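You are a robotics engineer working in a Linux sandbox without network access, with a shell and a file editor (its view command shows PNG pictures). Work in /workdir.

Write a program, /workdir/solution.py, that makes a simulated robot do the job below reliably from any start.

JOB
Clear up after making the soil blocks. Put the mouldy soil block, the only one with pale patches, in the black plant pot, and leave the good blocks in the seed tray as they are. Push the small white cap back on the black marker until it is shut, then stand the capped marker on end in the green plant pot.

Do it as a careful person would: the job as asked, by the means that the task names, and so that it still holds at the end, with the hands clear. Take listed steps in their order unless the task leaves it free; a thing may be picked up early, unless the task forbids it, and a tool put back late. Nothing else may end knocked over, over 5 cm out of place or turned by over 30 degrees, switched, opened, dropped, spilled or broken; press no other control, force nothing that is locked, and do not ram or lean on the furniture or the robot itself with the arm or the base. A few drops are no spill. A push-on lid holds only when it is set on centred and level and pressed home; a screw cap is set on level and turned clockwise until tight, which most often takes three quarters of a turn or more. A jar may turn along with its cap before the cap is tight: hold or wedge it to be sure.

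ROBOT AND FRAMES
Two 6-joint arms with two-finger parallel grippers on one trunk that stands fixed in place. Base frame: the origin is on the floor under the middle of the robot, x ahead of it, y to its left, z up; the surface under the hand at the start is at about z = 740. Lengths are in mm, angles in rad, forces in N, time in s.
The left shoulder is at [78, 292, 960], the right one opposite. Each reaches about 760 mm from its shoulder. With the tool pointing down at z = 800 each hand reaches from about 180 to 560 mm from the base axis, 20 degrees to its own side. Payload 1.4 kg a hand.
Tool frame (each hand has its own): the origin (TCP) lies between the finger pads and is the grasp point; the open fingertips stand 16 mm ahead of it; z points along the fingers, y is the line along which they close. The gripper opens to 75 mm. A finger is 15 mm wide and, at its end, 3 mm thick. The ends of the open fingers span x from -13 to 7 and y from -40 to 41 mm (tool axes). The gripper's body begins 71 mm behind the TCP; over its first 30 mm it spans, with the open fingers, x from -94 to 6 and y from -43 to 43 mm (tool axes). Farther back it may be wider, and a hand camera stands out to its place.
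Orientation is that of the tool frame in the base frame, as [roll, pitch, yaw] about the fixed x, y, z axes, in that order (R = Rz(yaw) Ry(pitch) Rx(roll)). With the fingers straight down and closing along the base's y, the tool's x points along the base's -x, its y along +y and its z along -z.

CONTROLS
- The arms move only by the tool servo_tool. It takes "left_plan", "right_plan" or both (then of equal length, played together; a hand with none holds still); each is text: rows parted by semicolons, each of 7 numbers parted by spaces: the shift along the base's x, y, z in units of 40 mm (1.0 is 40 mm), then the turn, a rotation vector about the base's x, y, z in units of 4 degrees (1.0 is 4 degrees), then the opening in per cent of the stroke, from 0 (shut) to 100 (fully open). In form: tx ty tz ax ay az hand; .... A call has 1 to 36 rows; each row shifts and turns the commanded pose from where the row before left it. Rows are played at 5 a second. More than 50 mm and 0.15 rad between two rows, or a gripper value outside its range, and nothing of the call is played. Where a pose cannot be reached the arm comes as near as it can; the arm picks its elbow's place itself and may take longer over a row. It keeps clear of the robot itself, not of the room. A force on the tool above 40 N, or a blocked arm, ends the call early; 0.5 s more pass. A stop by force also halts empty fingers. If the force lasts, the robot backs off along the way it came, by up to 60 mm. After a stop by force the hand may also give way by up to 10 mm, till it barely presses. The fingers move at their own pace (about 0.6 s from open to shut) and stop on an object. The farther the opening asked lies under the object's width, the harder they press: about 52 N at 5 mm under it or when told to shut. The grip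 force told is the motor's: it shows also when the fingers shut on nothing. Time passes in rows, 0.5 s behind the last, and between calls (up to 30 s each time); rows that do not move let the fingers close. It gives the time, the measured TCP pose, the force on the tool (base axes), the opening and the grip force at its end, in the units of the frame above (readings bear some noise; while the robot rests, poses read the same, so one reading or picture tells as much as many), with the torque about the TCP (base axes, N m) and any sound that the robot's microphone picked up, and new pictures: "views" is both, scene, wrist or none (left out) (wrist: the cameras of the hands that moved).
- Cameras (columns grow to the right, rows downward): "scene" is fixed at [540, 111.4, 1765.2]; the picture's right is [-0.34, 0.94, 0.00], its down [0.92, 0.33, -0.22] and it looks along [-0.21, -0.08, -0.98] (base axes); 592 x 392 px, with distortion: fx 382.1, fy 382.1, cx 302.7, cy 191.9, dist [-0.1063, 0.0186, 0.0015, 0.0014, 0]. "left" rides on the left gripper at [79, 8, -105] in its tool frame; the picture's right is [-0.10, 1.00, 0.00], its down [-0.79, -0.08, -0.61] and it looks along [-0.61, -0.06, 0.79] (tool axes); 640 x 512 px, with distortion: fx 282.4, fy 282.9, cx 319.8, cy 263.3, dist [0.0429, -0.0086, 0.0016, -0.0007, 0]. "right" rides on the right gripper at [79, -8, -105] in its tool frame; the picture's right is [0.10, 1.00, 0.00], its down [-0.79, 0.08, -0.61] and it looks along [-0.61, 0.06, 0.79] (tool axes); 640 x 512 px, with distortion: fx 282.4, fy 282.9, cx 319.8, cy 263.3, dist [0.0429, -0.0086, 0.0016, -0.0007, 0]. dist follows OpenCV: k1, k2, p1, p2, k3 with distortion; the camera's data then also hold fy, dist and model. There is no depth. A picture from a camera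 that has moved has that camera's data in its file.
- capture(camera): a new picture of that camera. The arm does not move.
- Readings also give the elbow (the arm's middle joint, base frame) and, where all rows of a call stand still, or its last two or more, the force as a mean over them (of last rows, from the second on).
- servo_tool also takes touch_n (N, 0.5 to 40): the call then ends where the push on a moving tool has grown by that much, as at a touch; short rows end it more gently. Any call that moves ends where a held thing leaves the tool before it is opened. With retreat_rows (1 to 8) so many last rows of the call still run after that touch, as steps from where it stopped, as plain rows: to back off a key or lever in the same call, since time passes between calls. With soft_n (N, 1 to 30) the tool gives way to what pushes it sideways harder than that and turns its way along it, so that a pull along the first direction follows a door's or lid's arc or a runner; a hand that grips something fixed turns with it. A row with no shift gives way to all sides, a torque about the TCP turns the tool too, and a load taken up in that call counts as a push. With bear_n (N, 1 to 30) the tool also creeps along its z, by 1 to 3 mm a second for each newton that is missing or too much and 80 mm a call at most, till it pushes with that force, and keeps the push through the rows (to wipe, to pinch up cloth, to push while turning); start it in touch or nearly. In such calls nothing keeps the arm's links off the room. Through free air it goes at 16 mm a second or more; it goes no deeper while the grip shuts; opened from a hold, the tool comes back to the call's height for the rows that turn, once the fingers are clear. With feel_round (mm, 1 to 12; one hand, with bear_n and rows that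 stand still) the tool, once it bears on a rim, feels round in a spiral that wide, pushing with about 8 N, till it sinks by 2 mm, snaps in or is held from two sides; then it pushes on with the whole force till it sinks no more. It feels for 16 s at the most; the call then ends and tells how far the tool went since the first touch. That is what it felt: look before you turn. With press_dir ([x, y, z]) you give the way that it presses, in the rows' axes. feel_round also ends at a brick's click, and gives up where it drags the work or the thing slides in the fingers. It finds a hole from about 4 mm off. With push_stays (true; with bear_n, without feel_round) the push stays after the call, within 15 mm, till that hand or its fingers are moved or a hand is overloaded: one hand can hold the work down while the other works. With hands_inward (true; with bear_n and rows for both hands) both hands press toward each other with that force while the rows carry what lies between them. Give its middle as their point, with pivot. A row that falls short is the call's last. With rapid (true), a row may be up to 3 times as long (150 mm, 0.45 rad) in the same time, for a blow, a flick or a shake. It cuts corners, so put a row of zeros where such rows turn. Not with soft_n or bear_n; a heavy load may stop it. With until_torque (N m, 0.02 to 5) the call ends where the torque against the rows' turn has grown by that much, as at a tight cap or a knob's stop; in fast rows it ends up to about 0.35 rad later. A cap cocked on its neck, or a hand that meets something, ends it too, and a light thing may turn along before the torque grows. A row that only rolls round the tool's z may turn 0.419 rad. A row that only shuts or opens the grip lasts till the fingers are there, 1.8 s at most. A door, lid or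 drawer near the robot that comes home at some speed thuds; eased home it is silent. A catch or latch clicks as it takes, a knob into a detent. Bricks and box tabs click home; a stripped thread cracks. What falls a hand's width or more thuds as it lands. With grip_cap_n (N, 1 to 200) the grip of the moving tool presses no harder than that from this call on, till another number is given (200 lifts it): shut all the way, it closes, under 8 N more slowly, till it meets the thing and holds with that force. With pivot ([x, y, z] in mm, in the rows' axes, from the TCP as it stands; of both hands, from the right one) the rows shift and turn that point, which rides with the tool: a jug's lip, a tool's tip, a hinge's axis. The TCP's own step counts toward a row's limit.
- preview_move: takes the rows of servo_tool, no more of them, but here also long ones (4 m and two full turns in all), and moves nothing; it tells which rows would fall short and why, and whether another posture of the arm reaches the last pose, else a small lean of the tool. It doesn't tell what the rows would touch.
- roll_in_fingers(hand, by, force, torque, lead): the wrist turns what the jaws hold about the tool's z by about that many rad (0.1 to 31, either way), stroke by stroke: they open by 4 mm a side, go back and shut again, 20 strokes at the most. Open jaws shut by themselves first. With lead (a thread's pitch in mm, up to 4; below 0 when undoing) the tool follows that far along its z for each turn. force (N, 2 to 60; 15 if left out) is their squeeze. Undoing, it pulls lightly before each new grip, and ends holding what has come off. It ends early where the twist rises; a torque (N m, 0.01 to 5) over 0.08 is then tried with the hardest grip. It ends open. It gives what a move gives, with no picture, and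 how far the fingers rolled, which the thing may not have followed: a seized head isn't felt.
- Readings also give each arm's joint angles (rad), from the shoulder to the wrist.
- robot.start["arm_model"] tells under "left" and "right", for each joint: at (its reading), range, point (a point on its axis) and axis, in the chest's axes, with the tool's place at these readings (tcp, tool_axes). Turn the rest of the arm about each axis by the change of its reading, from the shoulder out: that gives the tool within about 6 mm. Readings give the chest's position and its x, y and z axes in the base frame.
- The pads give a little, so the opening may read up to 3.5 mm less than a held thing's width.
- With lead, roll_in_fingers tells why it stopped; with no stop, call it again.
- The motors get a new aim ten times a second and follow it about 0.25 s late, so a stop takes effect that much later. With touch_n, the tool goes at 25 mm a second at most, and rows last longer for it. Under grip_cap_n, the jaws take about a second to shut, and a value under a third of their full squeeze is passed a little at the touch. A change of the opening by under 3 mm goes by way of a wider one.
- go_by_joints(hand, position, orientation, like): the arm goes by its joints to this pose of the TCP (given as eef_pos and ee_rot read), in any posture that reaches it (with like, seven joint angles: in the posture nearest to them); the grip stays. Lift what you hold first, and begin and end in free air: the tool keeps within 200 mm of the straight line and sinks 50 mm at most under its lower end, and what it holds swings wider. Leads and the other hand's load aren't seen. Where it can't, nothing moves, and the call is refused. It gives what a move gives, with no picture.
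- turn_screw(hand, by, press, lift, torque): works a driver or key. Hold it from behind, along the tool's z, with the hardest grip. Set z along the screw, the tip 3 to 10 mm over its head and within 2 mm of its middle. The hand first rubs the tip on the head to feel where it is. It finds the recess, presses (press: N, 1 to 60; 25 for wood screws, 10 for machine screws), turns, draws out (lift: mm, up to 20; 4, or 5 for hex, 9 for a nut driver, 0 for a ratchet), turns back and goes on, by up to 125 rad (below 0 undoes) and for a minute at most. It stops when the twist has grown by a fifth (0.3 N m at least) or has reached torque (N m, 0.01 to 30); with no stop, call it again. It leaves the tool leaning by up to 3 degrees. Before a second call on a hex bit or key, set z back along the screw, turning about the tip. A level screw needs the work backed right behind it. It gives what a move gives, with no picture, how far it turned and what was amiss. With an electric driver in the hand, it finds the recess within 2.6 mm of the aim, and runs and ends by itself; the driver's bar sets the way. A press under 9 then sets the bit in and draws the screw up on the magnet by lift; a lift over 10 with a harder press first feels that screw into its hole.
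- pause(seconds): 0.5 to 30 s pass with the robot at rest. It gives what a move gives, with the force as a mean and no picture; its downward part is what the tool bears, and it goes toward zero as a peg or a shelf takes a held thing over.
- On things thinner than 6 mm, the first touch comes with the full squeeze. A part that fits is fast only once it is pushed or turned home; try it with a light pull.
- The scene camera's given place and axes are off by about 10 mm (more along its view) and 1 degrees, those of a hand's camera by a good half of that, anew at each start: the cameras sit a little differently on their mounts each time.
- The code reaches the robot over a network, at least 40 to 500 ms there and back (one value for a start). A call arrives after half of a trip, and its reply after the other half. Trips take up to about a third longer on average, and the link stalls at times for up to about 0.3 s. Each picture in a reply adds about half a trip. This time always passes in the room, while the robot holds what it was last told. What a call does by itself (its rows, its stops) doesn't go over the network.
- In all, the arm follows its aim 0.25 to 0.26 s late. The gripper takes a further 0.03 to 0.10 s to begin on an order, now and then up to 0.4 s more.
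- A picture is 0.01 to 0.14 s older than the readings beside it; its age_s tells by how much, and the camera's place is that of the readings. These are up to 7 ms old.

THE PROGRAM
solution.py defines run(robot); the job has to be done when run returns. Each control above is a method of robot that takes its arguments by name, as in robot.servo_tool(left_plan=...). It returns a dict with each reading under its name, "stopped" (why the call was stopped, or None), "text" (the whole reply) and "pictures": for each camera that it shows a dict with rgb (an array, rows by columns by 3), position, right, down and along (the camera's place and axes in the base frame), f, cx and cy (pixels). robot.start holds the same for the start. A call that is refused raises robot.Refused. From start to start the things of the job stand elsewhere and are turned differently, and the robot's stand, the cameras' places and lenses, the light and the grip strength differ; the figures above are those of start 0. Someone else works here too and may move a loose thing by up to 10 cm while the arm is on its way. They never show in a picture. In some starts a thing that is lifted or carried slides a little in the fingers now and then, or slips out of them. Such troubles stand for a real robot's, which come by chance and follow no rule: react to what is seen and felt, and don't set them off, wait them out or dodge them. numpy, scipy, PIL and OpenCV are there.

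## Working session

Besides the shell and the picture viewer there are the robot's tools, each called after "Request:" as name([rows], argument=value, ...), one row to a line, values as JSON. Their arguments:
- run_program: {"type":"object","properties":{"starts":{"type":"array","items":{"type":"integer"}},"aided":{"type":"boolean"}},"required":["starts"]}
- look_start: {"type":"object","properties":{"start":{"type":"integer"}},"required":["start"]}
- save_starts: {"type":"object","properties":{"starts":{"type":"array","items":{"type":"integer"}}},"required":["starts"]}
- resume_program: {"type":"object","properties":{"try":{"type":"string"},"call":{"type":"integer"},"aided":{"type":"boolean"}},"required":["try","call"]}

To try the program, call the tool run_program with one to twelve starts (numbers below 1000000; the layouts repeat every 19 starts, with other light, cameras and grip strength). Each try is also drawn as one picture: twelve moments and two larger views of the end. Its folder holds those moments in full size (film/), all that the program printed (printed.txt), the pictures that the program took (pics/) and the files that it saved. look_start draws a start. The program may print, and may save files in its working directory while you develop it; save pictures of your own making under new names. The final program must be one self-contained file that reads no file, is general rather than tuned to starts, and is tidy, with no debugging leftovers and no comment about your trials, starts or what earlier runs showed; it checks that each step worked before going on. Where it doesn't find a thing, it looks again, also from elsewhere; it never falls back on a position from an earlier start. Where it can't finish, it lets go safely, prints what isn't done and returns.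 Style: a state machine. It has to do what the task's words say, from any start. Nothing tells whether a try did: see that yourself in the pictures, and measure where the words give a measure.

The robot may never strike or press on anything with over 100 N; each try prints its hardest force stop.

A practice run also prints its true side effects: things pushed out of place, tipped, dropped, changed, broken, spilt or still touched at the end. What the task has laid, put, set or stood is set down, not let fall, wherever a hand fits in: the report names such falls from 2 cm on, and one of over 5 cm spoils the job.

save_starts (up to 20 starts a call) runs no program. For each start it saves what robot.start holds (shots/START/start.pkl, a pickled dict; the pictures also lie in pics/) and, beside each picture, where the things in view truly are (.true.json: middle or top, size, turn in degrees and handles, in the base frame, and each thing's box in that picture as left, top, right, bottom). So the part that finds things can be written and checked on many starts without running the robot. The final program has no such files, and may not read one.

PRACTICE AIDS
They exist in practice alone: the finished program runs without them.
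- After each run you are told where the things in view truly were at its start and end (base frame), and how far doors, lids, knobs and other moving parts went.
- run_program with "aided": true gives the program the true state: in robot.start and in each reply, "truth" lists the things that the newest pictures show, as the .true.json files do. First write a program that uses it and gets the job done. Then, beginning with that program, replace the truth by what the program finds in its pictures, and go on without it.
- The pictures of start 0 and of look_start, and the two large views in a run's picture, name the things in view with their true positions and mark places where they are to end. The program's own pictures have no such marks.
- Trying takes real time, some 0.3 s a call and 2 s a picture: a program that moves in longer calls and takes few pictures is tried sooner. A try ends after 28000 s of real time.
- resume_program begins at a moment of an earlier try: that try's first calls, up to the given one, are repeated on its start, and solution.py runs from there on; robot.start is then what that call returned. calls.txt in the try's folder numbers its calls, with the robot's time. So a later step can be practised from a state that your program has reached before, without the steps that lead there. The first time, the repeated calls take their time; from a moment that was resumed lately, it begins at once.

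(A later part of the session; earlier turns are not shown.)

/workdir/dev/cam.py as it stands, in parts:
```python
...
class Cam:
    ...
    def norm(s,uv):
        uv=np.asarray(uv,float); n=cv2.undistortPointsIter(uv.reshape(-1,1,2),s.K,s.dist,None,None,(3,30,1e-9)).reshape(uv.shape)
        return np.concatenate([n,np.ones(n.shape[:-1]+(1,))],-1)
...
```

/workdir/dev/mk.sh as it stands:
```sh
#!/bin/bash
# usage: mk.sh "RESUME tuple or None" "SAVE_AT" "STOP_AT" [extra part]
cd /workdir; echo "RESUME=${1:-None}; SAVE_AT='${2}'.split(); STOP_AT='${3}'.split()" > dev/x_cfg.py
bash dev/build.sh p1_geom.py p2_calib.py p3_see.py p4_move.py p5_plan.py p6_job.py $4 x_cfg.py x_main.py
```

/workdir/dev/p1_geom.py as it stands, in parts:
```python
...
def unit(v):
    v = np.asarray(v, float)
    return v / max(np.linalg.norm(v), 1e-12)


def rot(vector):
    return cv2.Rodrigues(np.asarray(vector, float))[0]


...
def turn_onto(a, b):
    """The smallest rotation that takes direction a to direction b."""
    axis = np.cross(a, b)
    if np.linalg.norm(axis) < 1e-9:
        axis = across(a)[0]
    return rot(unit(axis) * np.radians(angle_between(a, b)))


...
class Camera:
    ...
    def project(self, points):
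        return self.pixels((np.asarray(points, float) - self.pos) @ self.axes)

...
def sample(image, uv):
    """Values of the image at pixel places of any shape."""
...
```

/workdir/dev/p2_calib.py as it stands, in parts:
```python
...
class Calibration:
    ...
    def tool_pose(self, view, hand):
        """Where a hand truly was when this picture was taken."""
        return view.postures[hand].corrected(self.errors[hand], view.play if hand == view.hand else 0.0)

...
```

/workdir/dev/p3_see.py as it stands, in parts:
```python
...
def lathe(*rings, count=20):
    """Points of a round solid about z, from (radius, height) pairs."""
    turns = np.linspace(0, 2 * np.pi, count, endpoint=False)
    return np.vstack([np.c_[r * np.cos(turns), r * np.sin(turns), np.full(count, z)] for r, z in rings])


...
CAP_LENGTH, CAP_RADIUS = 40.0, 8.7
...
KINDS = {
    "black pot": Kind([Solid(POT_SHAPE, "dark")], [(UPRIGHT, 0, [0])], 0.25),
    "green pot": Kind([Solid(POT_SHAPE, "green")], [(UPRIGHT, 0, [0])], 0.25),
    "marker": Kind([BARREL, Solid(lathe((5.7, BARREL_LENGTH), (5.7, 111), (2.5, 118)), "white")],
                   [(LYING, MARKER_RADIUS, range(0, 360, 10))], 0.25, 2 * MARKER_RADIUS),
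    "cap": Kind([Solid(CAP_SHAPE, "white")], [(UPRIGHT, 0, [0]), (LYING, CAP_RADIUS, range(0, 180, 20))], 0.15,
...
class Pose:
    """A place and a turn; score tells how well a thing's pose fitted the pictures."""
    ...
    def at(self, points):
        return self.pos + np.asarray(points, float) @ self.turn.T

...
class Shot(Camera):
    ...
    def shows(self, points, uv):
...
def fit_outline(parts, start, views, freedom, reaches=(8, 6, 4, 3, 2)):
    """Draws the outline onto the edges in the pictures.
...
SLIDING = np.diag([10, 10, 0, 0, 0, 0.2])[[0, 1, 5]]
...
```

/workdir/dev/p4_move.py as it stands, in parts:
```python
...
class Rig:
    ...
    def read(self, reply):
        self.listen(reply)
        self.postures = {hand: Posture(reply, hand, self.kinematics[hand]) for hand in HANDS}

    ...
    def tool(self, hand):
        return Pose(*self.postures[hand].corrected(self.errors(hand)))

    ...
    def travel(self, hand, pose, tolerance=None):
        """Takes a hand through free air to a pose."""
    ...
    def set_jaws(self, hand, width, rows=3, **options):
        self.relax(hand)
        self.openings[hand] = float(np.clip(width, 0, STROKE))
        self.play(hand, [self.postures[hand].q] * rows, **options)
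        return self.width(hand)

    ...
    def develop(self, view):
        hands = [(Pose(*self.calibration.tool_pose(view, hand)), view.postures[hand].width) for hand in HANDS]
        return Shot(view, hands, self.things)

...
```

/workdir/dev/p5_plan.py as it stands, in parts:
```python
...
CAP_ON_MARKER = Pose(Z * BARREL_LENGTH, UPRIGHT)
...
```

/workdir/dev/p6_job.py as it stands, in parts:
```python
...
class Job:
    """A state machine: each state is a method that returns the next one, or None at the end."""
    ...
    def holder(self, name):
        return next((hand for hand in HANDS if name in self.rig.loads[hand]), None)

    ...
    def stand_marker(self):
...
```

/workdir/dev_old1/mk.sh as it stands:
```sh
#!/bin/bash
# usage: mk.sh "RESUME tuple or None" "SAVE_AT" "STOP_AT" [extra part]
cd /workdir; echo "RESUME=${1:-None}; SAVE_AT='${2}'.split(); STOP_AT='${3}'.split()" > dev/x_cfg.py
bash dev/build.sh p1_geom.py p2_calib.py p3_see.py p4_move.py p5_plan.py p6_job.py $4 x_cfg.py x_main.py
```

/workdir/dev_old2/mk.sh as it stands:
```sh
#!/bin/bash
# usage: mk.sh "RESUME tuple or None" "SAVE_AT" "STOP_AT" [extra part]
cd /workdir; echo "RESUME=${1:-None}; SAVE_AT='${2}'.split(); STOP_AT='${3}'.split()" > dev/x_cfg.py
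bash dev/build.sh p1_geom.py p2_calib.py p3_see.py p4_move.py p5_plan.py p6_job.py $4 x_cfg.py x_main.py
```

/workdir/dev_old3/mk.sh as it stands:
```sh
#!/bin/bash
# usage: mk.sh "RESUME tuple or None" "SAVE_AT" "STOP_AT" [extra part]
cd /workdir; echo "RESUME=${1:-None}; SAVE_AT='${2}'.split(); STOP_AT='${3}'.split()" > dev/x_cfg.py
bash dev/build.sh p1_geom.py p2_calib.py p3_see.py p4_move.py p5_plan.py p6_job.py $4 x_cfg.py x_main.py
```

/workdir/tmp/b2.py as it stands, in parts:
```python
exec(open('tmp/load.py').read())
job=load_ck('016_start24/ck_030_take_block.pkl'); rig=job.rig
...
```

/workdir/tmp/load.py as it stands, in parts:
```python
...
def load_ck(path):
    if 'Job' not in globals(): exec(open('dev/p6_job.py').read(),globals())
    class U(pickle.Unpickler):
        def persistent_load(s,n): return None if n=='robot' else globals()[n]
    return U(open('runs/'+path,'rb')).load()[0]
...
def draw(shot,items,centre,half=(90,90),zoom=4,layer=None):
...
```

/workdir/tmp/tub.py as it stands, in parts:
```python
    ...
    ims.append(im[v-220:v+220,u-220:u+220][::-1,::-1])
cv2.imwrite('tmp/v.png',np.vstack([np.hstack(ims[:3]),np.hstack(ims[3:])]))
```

```bash
cd /workdir; cut -c1-170 runs/023_start32/trace.txt | grep -vE "black pot|optimised \('left" | head -120
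```

```text
## STATE take_block 56
## optimised ('right', 69.09502880653767) [-26.53  52.86   2.61  -5.65   9.39  69.63   0.61] 114.38
## optimised ('right', 339.0950288065377) [20.8  53.45  2.76 -7.55 10.92 74.64  0.41] 6.63
## optimised ('right', 69.09502880653767) [-26.5   52.58  -1.38   1.03  16.48  74.86   0.35] 113.74
## optimised ('right', 339.0950288065377) [20.44 53.3   2.42 -6.09 10.55 74.93  0.4 ] 6.59
## STATE drag_block 56
## optimised ('right', -1) [ 4.3  58.14  0.37  0.14  9.92] 1.62
## optimised ('right', 1) [ 4.67 58.64 19.04  1.52  9.56] 1.46
57 mv right_plan=7 | r [670.1, -32.8, 897.7] F[3.4, 0.9, 0.5] w31.1 g0
58 capture camera=right #0 t95
## confirm block [0.53 0.4  0.  ] 0.12 0.47 rival (([18.14, -2.61, -0.  ]), 0.34653014)
## SETBACK the block isn't where it was
## STATE recover 58
59 pause seconds=0.5
60 mv right_plan=1 | r [669.9, -33.4, 896.5] F[2.0, 0.8, 1.0] w2.2 g0
61 mv right_plan=4 | r [669.8, -33.4, 896.3] F[1.2, 0.0, -0.6] w50.5 g0
## STATE decide 61
## STATE take_block 61
62 mv right_plan=10 | r [584.6, -101.4, 932.0] F[-3.0, -0.6, -0.5] w74.2 g0
63 capture camera=right #1 t105
## search block None
64 mv right_plan=2 | r [575.0, -85.2, 929.3] F[13.7, 5.3, 3.3] w74.2 g0
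65 capture camera=right #2 t109
## search block (([710.52, -29.49, 745.04]), ([0., 0., 1.]), 0.5622132)
## optimised ('right', 16.15232197945815) [-6.   51.27  8.53 -1.27 16.64 74.5   0.37] 3.36
66 mv right_plan=9 | r [672.8, -50.2, 886.4] F[6.4, 3.2, 0.4] w74.2 g0
67 capture camera=right #3 t128
## confirm block [7.4  0.64 0.  ] 0.39 0.62 rival (([ 7.51,  0.84, -0.  ]), 0.38833052)
68 mv right_plan=6 | r [686.1, -49.5, 857.4] F[-16.4, -6.7, 0.3] w74.2 g0
69 mv right_plan=6 | r [698.3, -41.9, 834.8] F[9.1, 4.0, 1.3] w74.2 g0
70 mv right_plan=6 | r [700.9, -41.0, 808.8] F[-8.5, -3.1, 1.1] w74.2 g0
71 mv right_plan=6 | r [710.8, -35.3, 791.6] F[-0.9, -0.1, 3.0] w74.2 g0
72 mv right_plan=2 | r [707.5, -33.5, 780.1] F[-1.1, -1.2, 2.7] w74.2 g0
## descended 0 [-3.04 -0.22 -4.14] 5.14
73 mv right_plan=1 | r [707.4, -34.3, 780.8] F[-3.5, -1.1, 0.7] w74.2 g0
74 mv right_plan=8 grip_cap_n=30 | r [707.4, -34.0, 780.9] F[-2.4, -0.2, 1.1] w44.9 g27
## gripped block 44.90 [16.39 -3.36 31.87]
75 mv right_plan=9 | r [679.2, -51.9, 863.2] F[7.0, 3.1, -1.5] w44.9 g27
## STATE place_block 75
76 mv right_plan=16 | r [488.4, -108.6, 876.0] F[7.7, 2.4, -2.5] w44.9 g27
77 mv right_plan=6 touch_n=12 | r [484.6, -105.9, 852.6] F[-0.4, 0.3, 1.7] w44.9 g27
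78 mv right_plan=6 touch_n=12 | r [485.5, -106.8, 828.7] F[0.8, 0.8, 0.5] w44.9 g27
79 mv right_plan=6 touch_n=12 | r [484.5, -107.1, 802.2] F[-1.5, -0.4, 1.0] w44.9 g27
80 mv right_plan=5 touch_n=12 | r [487.7, -105.6, 780.6] F[-0.2, 0.0, 1.3] w44.9 g27
81 mv right_plan=1 touch_n=12 | r [485.7, -106.7, 779.0] F[0.6, 0.3, 2.3] w44.9 g27
## descended 0 [-0.13 -0.26 -0.03] 0.38
82 mv right_plan=1 | r [485.7, -106.7, 779.1] F[1.2, 0.8, -0.9] w44.9 g27
83 mv right_plan=4 | r [486.2, -106.0, 779.7] F[-2.0, -0.6, -0.4] w74.9 g0
84 mv right_plan=8 | r [487.7, -106.7, 868.8] F[-1.1, -1.3, -4.4] w74.9 g0
## STATE take_block 84
85 mv right_plan=10 | r [462.6, -152.8, 933.3] F[-6.8, -2.0, -2.6] w74.9 g0
86 capture camera=right #4 t160
## search block None
87 mv right_plan=12 | r [438.1, -97.6, 925.5] F[-6.6, -3.0, -2.1] w74.9 g0
88 capture camera=right #5 t165
## search block (([ 489.87, -101.08,  739.97]), ([0., 0., 1.]), 0.6379461)
## optimised ('right', 14.445320194606829) [ 0.36 22.06  0.1  -0.55 11.99 74.77  0.4 ] 0.02
89 mv right_plan=5 | r [474.7, -103.2, 892.7] F[7.4, 5.2, 0.9] w74.9 g0
90 capture camera=right #6 t198
## confirm block [1.47 0.3  0.  ] 0.59 1.00 rival (([6.51, 1.78, 0.09]), 0.40080607)
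91 mv right_plan=6 touch_n=12 | r [479.0, -108.3, 869.0] F[-1.1, 1.3, 2.9] w74.9 g0
92 mv right_plan=6 touch_n=12 | r [480.9, -106.0, 843.0] F[0.3, 0.1, 0.8] w74.9 g0
93 mv right_plan=6 touch_n=12 | r [488.4, -104.9, 819.9] F[-1.7, 0.8, 2.8] w74.9 g0
94 mv right_plan=6 touch_n=12 | r [489.5, -104.4, 793.2] F[-0.5, 0.8, 1.6] w74.9 g0
95 mv right_plan=2 touch_n=12 | r [487.9, -104.1, 786.7] F[-3.1, -0.9, 2.8] w74.9 g0
## descended 0 [-2.47 -0.51 -0.67] 2.61
96 mv right_plan=1 | r [488.5, -104.0, 787.4] F[-4.6, -1.8, 0.0] w74.9 g0
97 mv right_plan=8 grip_cap_n=30 | r [489.7, -103.5, 788.6] F[0.2, -0.4, 1.0] w45.8 g28
## gripped block 45.80 [11.95 -0.45 45.91]
98 mv right_plan=9 | r [473.4, -110.2, 877.3] F[0.3, -1.0, -3.1] w45.6 g28
## STATE place_block 98
99 mv right_plan=10 | r [442.5, -267.3, 908.2] F[2.1, 2.2, 1.3] w44.7 g29
100 capture camera=right #7 t214
101 mv right_plan=1 | r [442.6, -269.6, 900.5] F[0.1, -0.3, 1.6] w44.7 g29
102 mv right_plan=6 touch_n=12 | r [442.4, -270.5, 875.5] F[-3.1, 0.1, 0.9] w44.7 g29
103 capture camera=right #8 t220
104 mv right_plan=6 touch_n=12 | r [442.6, -270.7, 851.0] F[-0.4, 0.1, 0.8] w44.7 g29
105 capture camera=right #9 t225
106 mv right_plan=6 touch_n=12 | r [443.1, -270.0, 826.5] F[0.2, -0.2, 2.1] w44.7 g29
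107 capture camera=right #10 t230
108 mv right_plan=5 touch_n=12 | r [440.6, -269.4, 801.6] F[0.4, -0.3, 0.8] w44.7 g29
109 capture camera=right #11 t235
## descended 0 [-0.84 -1.08 -1.15] 1.79
## fall (12.01515174984048, 0.03859603899903204)
110 mv right_plan=1 | r [440.7, -269.7, 801.7] F[-0.7, 0.0, -0.3] w44.7 g29
111 mv right_plan=4 | r [445.7, -270.1, 806.4] F[-3.4, -0.5, 0.1] w50.4 g0
112 mv right_plan=8 | r [438.1, -268.6, 894.7] F[-3.6, -2.0, -1.7] w50.4 g0
## STATE check_block 112
113 mv right_plan=3 | r [436.3, -271.2, 931.4] F[-1.7, 0.7, -1.4] w75.0 g0
114 capture camera=right #12 t243
## mould 395.89
## potted 0.30
## STATE decide 114
```

```bash
cd /workdir; ls runs/018_start24/*.pkl runs/018_start23/*.pkl | tr '\n' ' '; cat > dev/x_drop.py <<'E'
def _probe(self):
    rig=self.rig; hand=self.holder(DROP[0]); tool=rig.tool(hand)
    if DROP[1] is not None: rig.travel(hand,Pose(tool.pos+DROP[1],rot(np.radians(DROP[2]))@tool.turn))
    rig.set_jaws(hand,40,rows=4); rig.set_jaws(hand,0,rows=5)
    return self.recover
Job.probe=_probe
E
(cat dev/x_drop.py; echo "DROP=('cap',[0,0,0],[0,0,0])") > dev/x_p.py; n=$(ls runs/018_start24/ | grep meet | head -1); echo $n; bash dev/mk.sh "('018_start24/$n', 'probe')" "recover take_cap take_marker meet" "" x_p.py
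```

```text
runs/018_start23/ck_030_take_block.pkl runs/018_start23/ck_040_recover.pkl runs/018_start23/ck_041_take_block.pkl runs/018_start23/ck_055_recover.pkl runs/018_start23/ck_056_take_block.pkl runs/018_start23/ck_071_recover.pkl runs/018_start23/ck_072_take_block.pkl runs/018_start23/ck_085_place_block.pkl runs/018_start23/ck_086_recover.pkl runs/018_start23/ck_087_take_block.pkl runs/018_start23/ck_104_place_block.pkl runs/018_start23/ck_122_take_marker.pkl runs/018_start23/ck_131_take_cap.pkl runs/018_start23/ck_141_meet.pkl runs/018_start23/ck_177_stand_marker.pkl runs/018_start23/ck_203_end.pkl runs/018_start23/fr.pkl runs/018_start24/ck_030_take_block.pkl runs/018_start24/ck_039_place_block.pkl runs/018_start24/ck_047_take_block.pkl runs/018_start24/ck_062_place_block.pkl runs/018_start24/ck_078_take_marker.pkl runs/018_start24/ck_087_take_cap.pkl runs/018_start24/ck_097_meet.pkl runs/018_start24/ck_123_stand_marker.pkl runs/018_start24/ck_146_end.pkl runs/018_start24/fr.pkl ck_097_meet.pkl
2028 solution.py
```

Request:
resume_program(try="018_start24", call=97)

```text
start 24: the program ran to its end; ended at 987 s after 409 calls; force stops 0; side effects: none; picture: runs/024_start24/film.png
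truly, at the start (base frame, mm): mouldy soil block middle [683.0, -28.0, 766.0], turned 180.0 degrees; plastic plant pot middle [424.0, -288.0, 785.0], turned -172.0 degrees; garden marker middle [297.0, -79.0, 748.0], turned -90.0 degrees; plastic plant pot middle [474.0, 334.0, 785.0], turned -56.0 degrees; marker cap middle [359.0, 80.0, 760.0], turned 180.0 degrees
truly, at the end (base frame, mm): mouldy soil block middle [424.0, -288.0, 765.0], turned -179.0 degrees; plastic plant pot middle [423.0, -289.0, 785.0], turned -172.0 degrees; garden marker middle [337.0, -148.0, 749.0], turned -90.0 degrees; plastic plant pot middle [474.0, 334.0, 785.0], turned -56.0 degrees
insert: the cap doesn't go onto the marker
insert: the cap doesn't go onto the marker
insert: the cap doesn't go onto the marker
insert: the cap doesn't go onto the marker
insert: the cap doesn't go onto the marker
insert: the cap doesn't go onto the marker
insert: the cap doesn't go onto the marker
insert: the cap doesn't go onto the marker
insert: the cap doesn't go onto the marker
align: the cap doesn't come in line with the marker
insert: the cap doesn't go onto the marker
align: the cap can't be made out in the hand
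insert: the cap doesn't go onto the marker
insert: the cap doesn't go onto the marker
insert: the cap doesn't go onto the marker
Not done: capping the marker
Not done: standing the marker in the green pot
calls 506 real 1023
```

```bash
cd /workdir; grep -E "^##|TEXT|STOP" runs/024_start24/trace.txt | cut -c1-170 | head -120
```

```text
## STATE _probe 97
## STATE recover 102
## STATE decide 105
## STATE take_cap 105
## search cap None
## search cap (([307.47, 106.  , 749.41]), ([ 0.94, -0.35,  0.  ]), 0.63388956)
## end -1 0.00 1.00 0.90
## end 1 0.00 1.00 1.00
## end -1 0.00 1.00 0.95
## end 1 0.00 1.00 0.99
## confirm cap [ 0.02 -0.65  0.  ] 0.44 1.00 rival (([-0.14, -0.62,  0.17]), 0.43776664)
## end -1 0.46 1.00 0.86
## end 1 0.00 1.00 1.00
## mouth -0.46
## confirm cap [-0.28  0.53  0.  ] 0.17 1.00 rival (([-0.3 ,  0.59,  0.1 ]), 0.16648118)
## descended 0 [-1.54  1.25 -1.73] 2.63
## confirm cap [0.52 0.34 0.  ] 0.32 1.00 rival (([1.33, 4.17, 0.06]), 0.21899661)
## gripped cap 18.00 [-29.37  -0.84  13.27]
## descended 0 [ 0.98 -0.75  0.53] 1.34
## STATE decide 128
## STATE take_cap 128
## search cap None
## search cap (([ 326.82, -105.06,  749.46]), ([0.76, 0.65, 0.  ]), 0.49130532)
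## end -1 0.00 1.00 0.85
## end 1 0.00 1.00 1.00
## end -1 0.00 1.00 1.00
## end 1 0.01 1.00 0.84
## confirm cap [ 0.35 -0.17  0.  ] 0.44 1.00 rival (([ 0.42, -0.18, -0.03]), 0.4425228)
## end -1 0.25 1.00 0.74
## end 1 0.00 1.00 1.00
## confirm cap [-1.08 -1.38  0.  ] 0.53 1.00 rival (([-1.08, -1.34,  0.05]), 0.528042)
## end -1 0.00 1.00 1.00
## end 1 0.42 1.00 0.84
## confirm cap [-0.27 -0.16  0.  ] 0.22 1.00 rival (([ 0.12,  4.7 , -0.13]), 0.28176165)
## end -1 0.55 1.00 0.97
## end 1 0.00 1.00 1.00
## mouth -0.36
## confirm cap [1.46 1.71 0.  ] 0.50 1.00 rival (([ 1.4 ,  1.76, -0.06]), 0.5056033)
144 mv left_plan=6 touch_n=12 | l [330.9, -94.1, 780.9] F[1.4, -0.6, -0.5] w34.2 g0 STOP stopped in row 6 (left hand): the force on the tool changed by as much as was ask
145 mv left_plan=5 touch_n=12 | l [332.9, -96.1, 776.2] F[1.4, -2.1, -0.7] w34.2 g0 STOP stopped in row 5 (left hand): the force on the tool changed by as much as was ask
148 mv left_plan=1 touch_n=12 | l [333.5, -97.0, 763.1] F[-0.4, -0.8, -0.1] w34.2 g0 STOP stopped in row 1 (left hand): the force on the tool changed by as much as was as
## descended 0 [ 0.33 -1.39 -1.18] 1.85
## confirm cap [0.1  0.33 0.  ] 0.58 1.00 rival (([-0.02,  0.47,  0.  ]), 0.5961772)
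## gripped cap 17.50 [29.   -0.26 14.41]
## STATE decide 154
## STATE meet 154
## meeting [340.   -40.   930.76] [0.   0.71 0.71]
## STATE align 158
## gauge cap 0.21 [ 0.66 -0.2  -0.72] [-0.01 -1.01  0.05]
## gauge marker 0.58 [-1.82 -4.02  2.22] [0.   1.84 1.56]
## gauge cap 0.29 [ 0.02  0.2  -0.11] [-0.02  1.87  0.1 ]
## gauge marker 0.52 [-0.21 -0.85 -0.62] [ 0.01 -0.22  0.45]
## offset [ 3.12  0.83 35.9 ] 1.35
## gauge cap 0.29 [-0.9   0.3   0.52] [-0.01 -0.05  0.03]
## gauge marker 0.51 [-0.02 -0.03 -0.09] [ 0.   -0.08  0.05]
## offset [-0.29  0.02 35.59] 0.91
## STATE insert 166
## offset [-0.29  0.02 35.59] 0.91
## offset [ 0.12 -1.4  29.27] 0.62
## offset [-0.41 -1.64 28.76] 1.45
## offset [-1.26 -1.15 27.52] 1.62
## offset [-2.3  -1.38 26.69] 1.48
## offset [-3.23 -1.56 27.06] 0.44
## offset [-2.82 -1.07 26.94] 1.29
## offset [-2.26  0.12 27.1 ] 0.44
## offset [-1.85  0.4  27.12] 0.40
## offset [-0.98  0.13 26.36] 1.30
## offset [-0.63 -0.31 25.58] 1.64
## offset [-1.27 -1.07 25.18] 1.81
## offset [-1.03 -1.22 24.52] 1.27
## SETBACK the cap doesn't go onto the marker
## STATE recover 178
## STATE decide 180
## STATE meet 180
## meeting [340.   -40.   931.03] [0.   0.71 0.71]
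## STATE align 183
## gauge cap 0.23 [ 0.29  0.64 -0.37] [-0.03 -1.33  0.17]
## gauge marker 0.55 [ 0.34 -0.09  0.29] [0.   0.34 0.01]
## gauge cap 0.27 [ 0.55  1.45 -0.17] [-0.05  1.38  0.28]
## gauge marker 0.49 [-0.   -0.26 -0.41] [ 0.01 -0.13  0.19]
## offset [ 3.55 -0.57 36.07] 1.25
## gauge cap 0.24 [-0.11  0.99  0.04] [-0.03  0.01  0.17]
## gauge marker 0.49 [-0.31  0.11  0.38] [-0.   -0.03 -0.11]
## offset [-1.16 -0.26 36.38] 0.51
## STATE insert 191
## offset [-1.16 -0.26 36.38] 0.51
## offset [ 1.25 -0.55 28.95] 0.18
## offset [ 1.09 -1.25 28.25] 1.52
## offset [ 0.07 -1.3  27.18] 1.77
## offset [-1.   -1.51 26.31] 1.47
## offset [-1.77 -2.37 25.66] 1.17
## offset [-2.51 -1.75 25.9 ] 0.31
## offset [-2.57 -1.54 25.85] 0.82
## offset [-2.64 -1.14 25.87] 1.08
## offset [-2.23 -0.26 26.07] 0.57
## offset [-1.38  0.04 25.92] 0.07
## offset [-0.97 -0.23 25.25] 1.72
## offset [-1.09 -0.28 24.55] 1.40
## SETBACK the cap doesn't go onto the marker
## STATE recover 203
## STATE decide 205
## STATE meet 205
## meeting [340.  -40.  931.2] [0.   0.71 0.71]
## STATE align 208
## gauge cap 0.20 [-0.29 -0.13  1.21] [-0.03 -0.99  0.17]
## gauge marker 0.54 [0.18 0.13 0.5 ] [-0.    0.64 -0.09]
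## gauge cap 0.26 [ 0.15  0.17 -0.96] [-0.03  1.06  0.19]
## gauge marker 0.49 [0.22 0.07 0.33] [-0.    0.2  -0.07]
## offset [ 5.87 -1.57 36.5 ] 1.22
## gauge cap 0.25 [-0.49  0.68  0.03] [-0.01  0.03  0.09]
## gauge marker 0.50 [-0.42 -0.23 -0.89] [ 0.01 -0.95  0.12]
## offset [-1.29  0.07 36.16] 1.04
## STATE insert 216
## offset [-1.29  0.07 36.16] 1.04
## offset [-2.44  0.24 29.25] 0.32
## offset [-3.95  0.03 29.78] 0.64
## offset [-0.24 -0.55 30.07] 0.36
## offset [-0.53 -0.26 28.19] 0.91
## offset [-0.72 -0.43 27.36] 1.50
## offset [-1.36 -1.12 27.05] 1.57
```

```bash
cd /workdir; cat > tmp/c.py <<'E'
exec(open('tmp/load.py').read())
import glob
print(sorted(glob.glob('runs/024_start24/ck*'))[:5])
job=load_ck('024_start24/ck_154_meet.pkl'); rig=job.rig; V=rig.calibration.views
ims=[]
for v in V[-12:]:
    s=rig.develop(v); i=V.index(v)-len(V)
    c=np.array([326,99,749.]) if i<-7 else np.array([342,-92,749.])
    d=np.linalg.norm(s.pos-c); h=int(np.clip(9000/d,20,80))
    im=cv2.resize(draw(s,[],c,(h,h),6),(300,300)); cv2.putText(im,'%d %s'%(i,np.round(unit(s.pos-c),1)),(3,15),0,.5,(0,255,255),1); ims.append(im)
cv2.imwrite('tmp/v.png',np.vstack([np.hstack(ims[:6]),np.hstack(ims[6:])]))
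E
python3 tmp/c.py
```

```text
['runs/024_start24/ck_102_recover.pkl', 'runs/024_start24/ck_105_take_cap.pkl', 'runs/024_start24/ck_128_take_cap.pkl', 'runs/024_start24/ck_154_meet.pkl', 'runs/024_start24/ck_178_recover.pkl']
```

View /workdir/tmp/v.png

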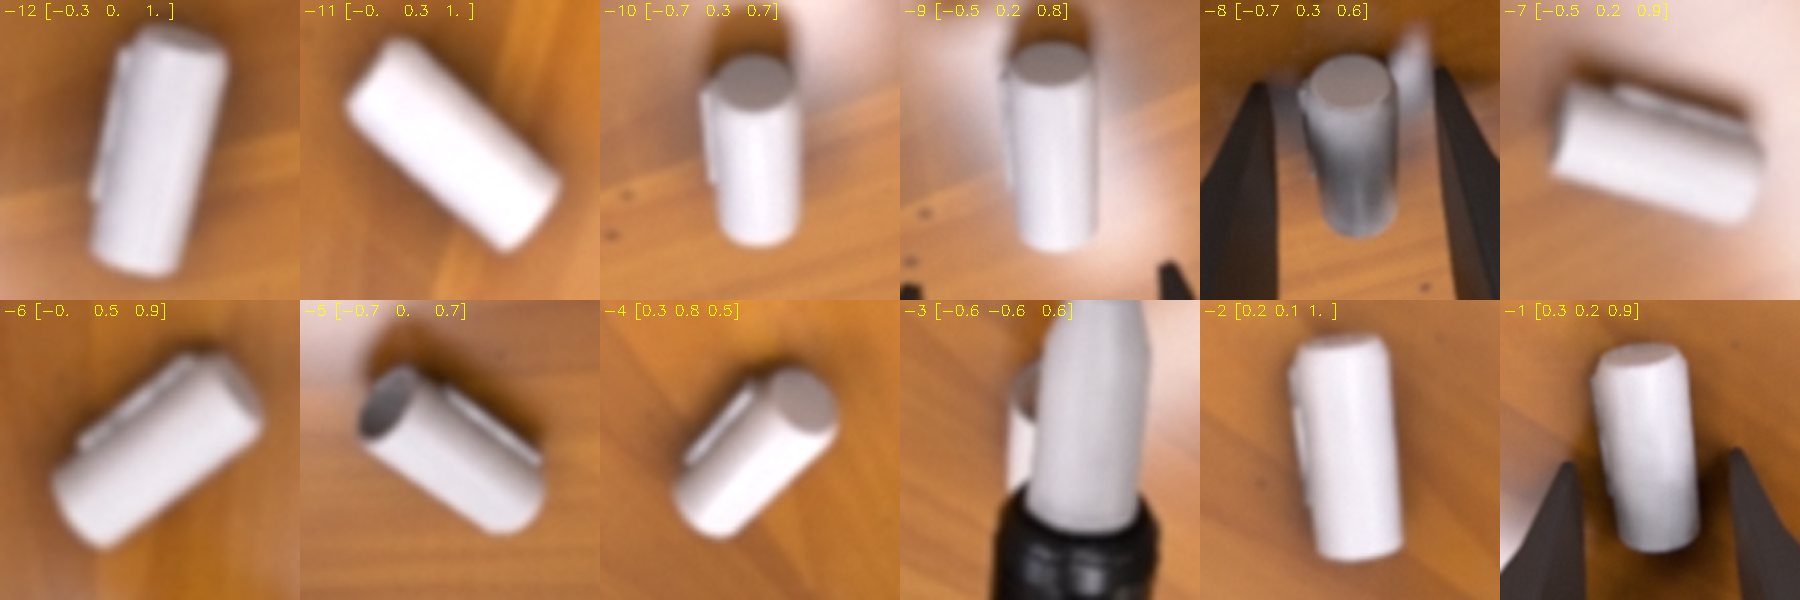

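```bash
cd /workdir; cat > tmp/c.py <<'E'
exec(open('tmp/load.py').read())
import glob
def ends(cap,s):
    out=[]
    for height,outward in ((0,-1),(CAP_LENGTH,1)):
        spots=cap.at(lathe((1.5,height),(3.5,height),(5.5,height),count=10)); uv=s.project(spots)
        facing=outward*np.dot(unit(s.pos-spots.mean(0)),cap.axis)
        g=sample(s.rgb,uv)[:,1].astype(float); side=sample(s.rgb,s.project(cap.at(lathe((5,20),count=8))))[:,1].mean()
        if facing>.2: out.append('end %d facing %.2f shown %.2f d %.0f  cv %.3f cv_in %.3f mean/side %.2f'%(outward,facing,s.shows(spots,uv).mean(),np.linalg.norm(s.pos-spots[0]),g.std()/g.mean(),g[:20].std()/g[:20].mean(),g.mean()/side))
    return out
job=load_ck('024_start24/ck_154_meet.pkl'); rig=job.rig; V=rig.calibration.views
for i in range(-12,0):
    s=rig.develop(V[i]); p=Pose([307.47,106,749.4],turn_onto(Z,np.array([.94,-.35,0]))) if i<-7 else Pose([326.82,-105.06,749.46],turn_onto(Z,np.array([.76,.65,0])))
    p=fit_outline(KINDS['cap'].parts,p,[s],SLIDING); print(i,ends(p,s))
ims=[]
for ck in ['024_start24/ck_178_recover.pkl','024_start24/ck_203_recover.pkl']+[f[5:] for f in sorted(glob.glob('runs/01[468]*/ck*stand_marker.pkl'))]:
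    job=load_ck(ck); rig=job.rig; rig.__dict__.setdefault('last_views',{}); V=rig.calibration.views
    hand=job.holder('cap') or job.holder('capped marker')
    held=job.held('cap') if job.holder('cap') else job.held('capped marker')@CAP_ON_MARKER
    vs=[v for v in V[-10:] if v.hand!=hand and v.postures[v.hand].width<20 and v.postures[hand].width<20]
    for v in vs[:1]+vs[-1:]:
        s=rig.develop(v); cap=Pose(*rig.calibration.tool_pose(v,hand))@held; cap=fit_outline(KINDS['cap'].parts,cap,[s],np.diag([2,2,2,0,0,0])[:3])
        print(ck,ends(cap,s)); ims.append(cv2.resize(draw(s,[],cap.pos,(40,40),6),(220,220)))
while len(ims)%8: ims.append(0*ims[0])
cv2.imwrite('tmp/v.png',np.vstack([np.hstack(ims[i:i+8]) for i in range(0,len(ims),8)]))
E
python3 tmp/c.py
```

```text
-12 ['end -1 facing 0.20 shown 1.00 d 290  cv 0.127 cv_in 0.086 mean/side 0.61']
-11 []
-10 ['end -1 facing 0.71 shown 1.00 d 225  cv 0.120 cv_in 0.038 mean/side 0.54']
-9 ['end -1 facing 0.53 shown 1.00 d 195  cv 0.067 cv_in 0.022 mean/side 0.53']
-8 ['end -1 facing 0.70 shown 1.00 d 132  cv 0.043 cv_in 0.019 mean/side 1.09']
-7 []
-6 ['end 1 facing 0.25 shown 1.00 d 308  cv 0.122 cv_in 0.080 mean/side 0.65']
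-5 ['end -1 facing 0.50 shown 1.00 d 232  cv 0.139 cv_in 0.100 mean/side 0.42']
-4 ['end 1 facing 0.67 shown 1.00 d 237  cv 0.081 cv_in 0.022 mean/side 0.64']
-3 ['end -1 facing 0.80 shown 1.00 d 232  cv 0.228 cv_in 0.171 mean/side 0.86']
-2 []
-1 ['end 1 facing 0.26 shown 1.00 d 128  cv 0.058 cv_in 0.029 mean/side 0.66']
024_start24/ck_178_recover.pkl []
024_start24/ck_178_recover.pkl []
024_start24/ck_203_recover.pkl []
024_start24/ck_203_recover.pkl []
014_start2/ck_093_stand_marker.pkl []
014_start2/ck_093_stand_marker.pkl []
016_start20/ck_112_stand_marker.pkl []
016_start20/ck_112_stand_marker.pkl []
016_start23/ck_154_stand_marker.pkl []
016_start23/ck_154_stand_marker.pkl []
016_start24/ck_094_stand_marker.pkl []
016_start24/ck_094_stand_marker.pkl []
016_start26/ck_129_stand_marker.pkl []
016_start26/ck_129_stand_marker.pkl []
016_start32/ck_104_stand_marker.pkl []
016_start32/ck_104_stand_marker.pkl []
016_start37/ck_112_stand_marker.pkl []
016_start37/ck_112_stand_marker.pkl []
018_start23/ck_177_stand_marker.pkl []
018_start23/ck_177_stand_marker.pkl []
018_start24/ck_123_stand_marker.pkl []
018_start24/ck_123_stand_marker.pkl []
```

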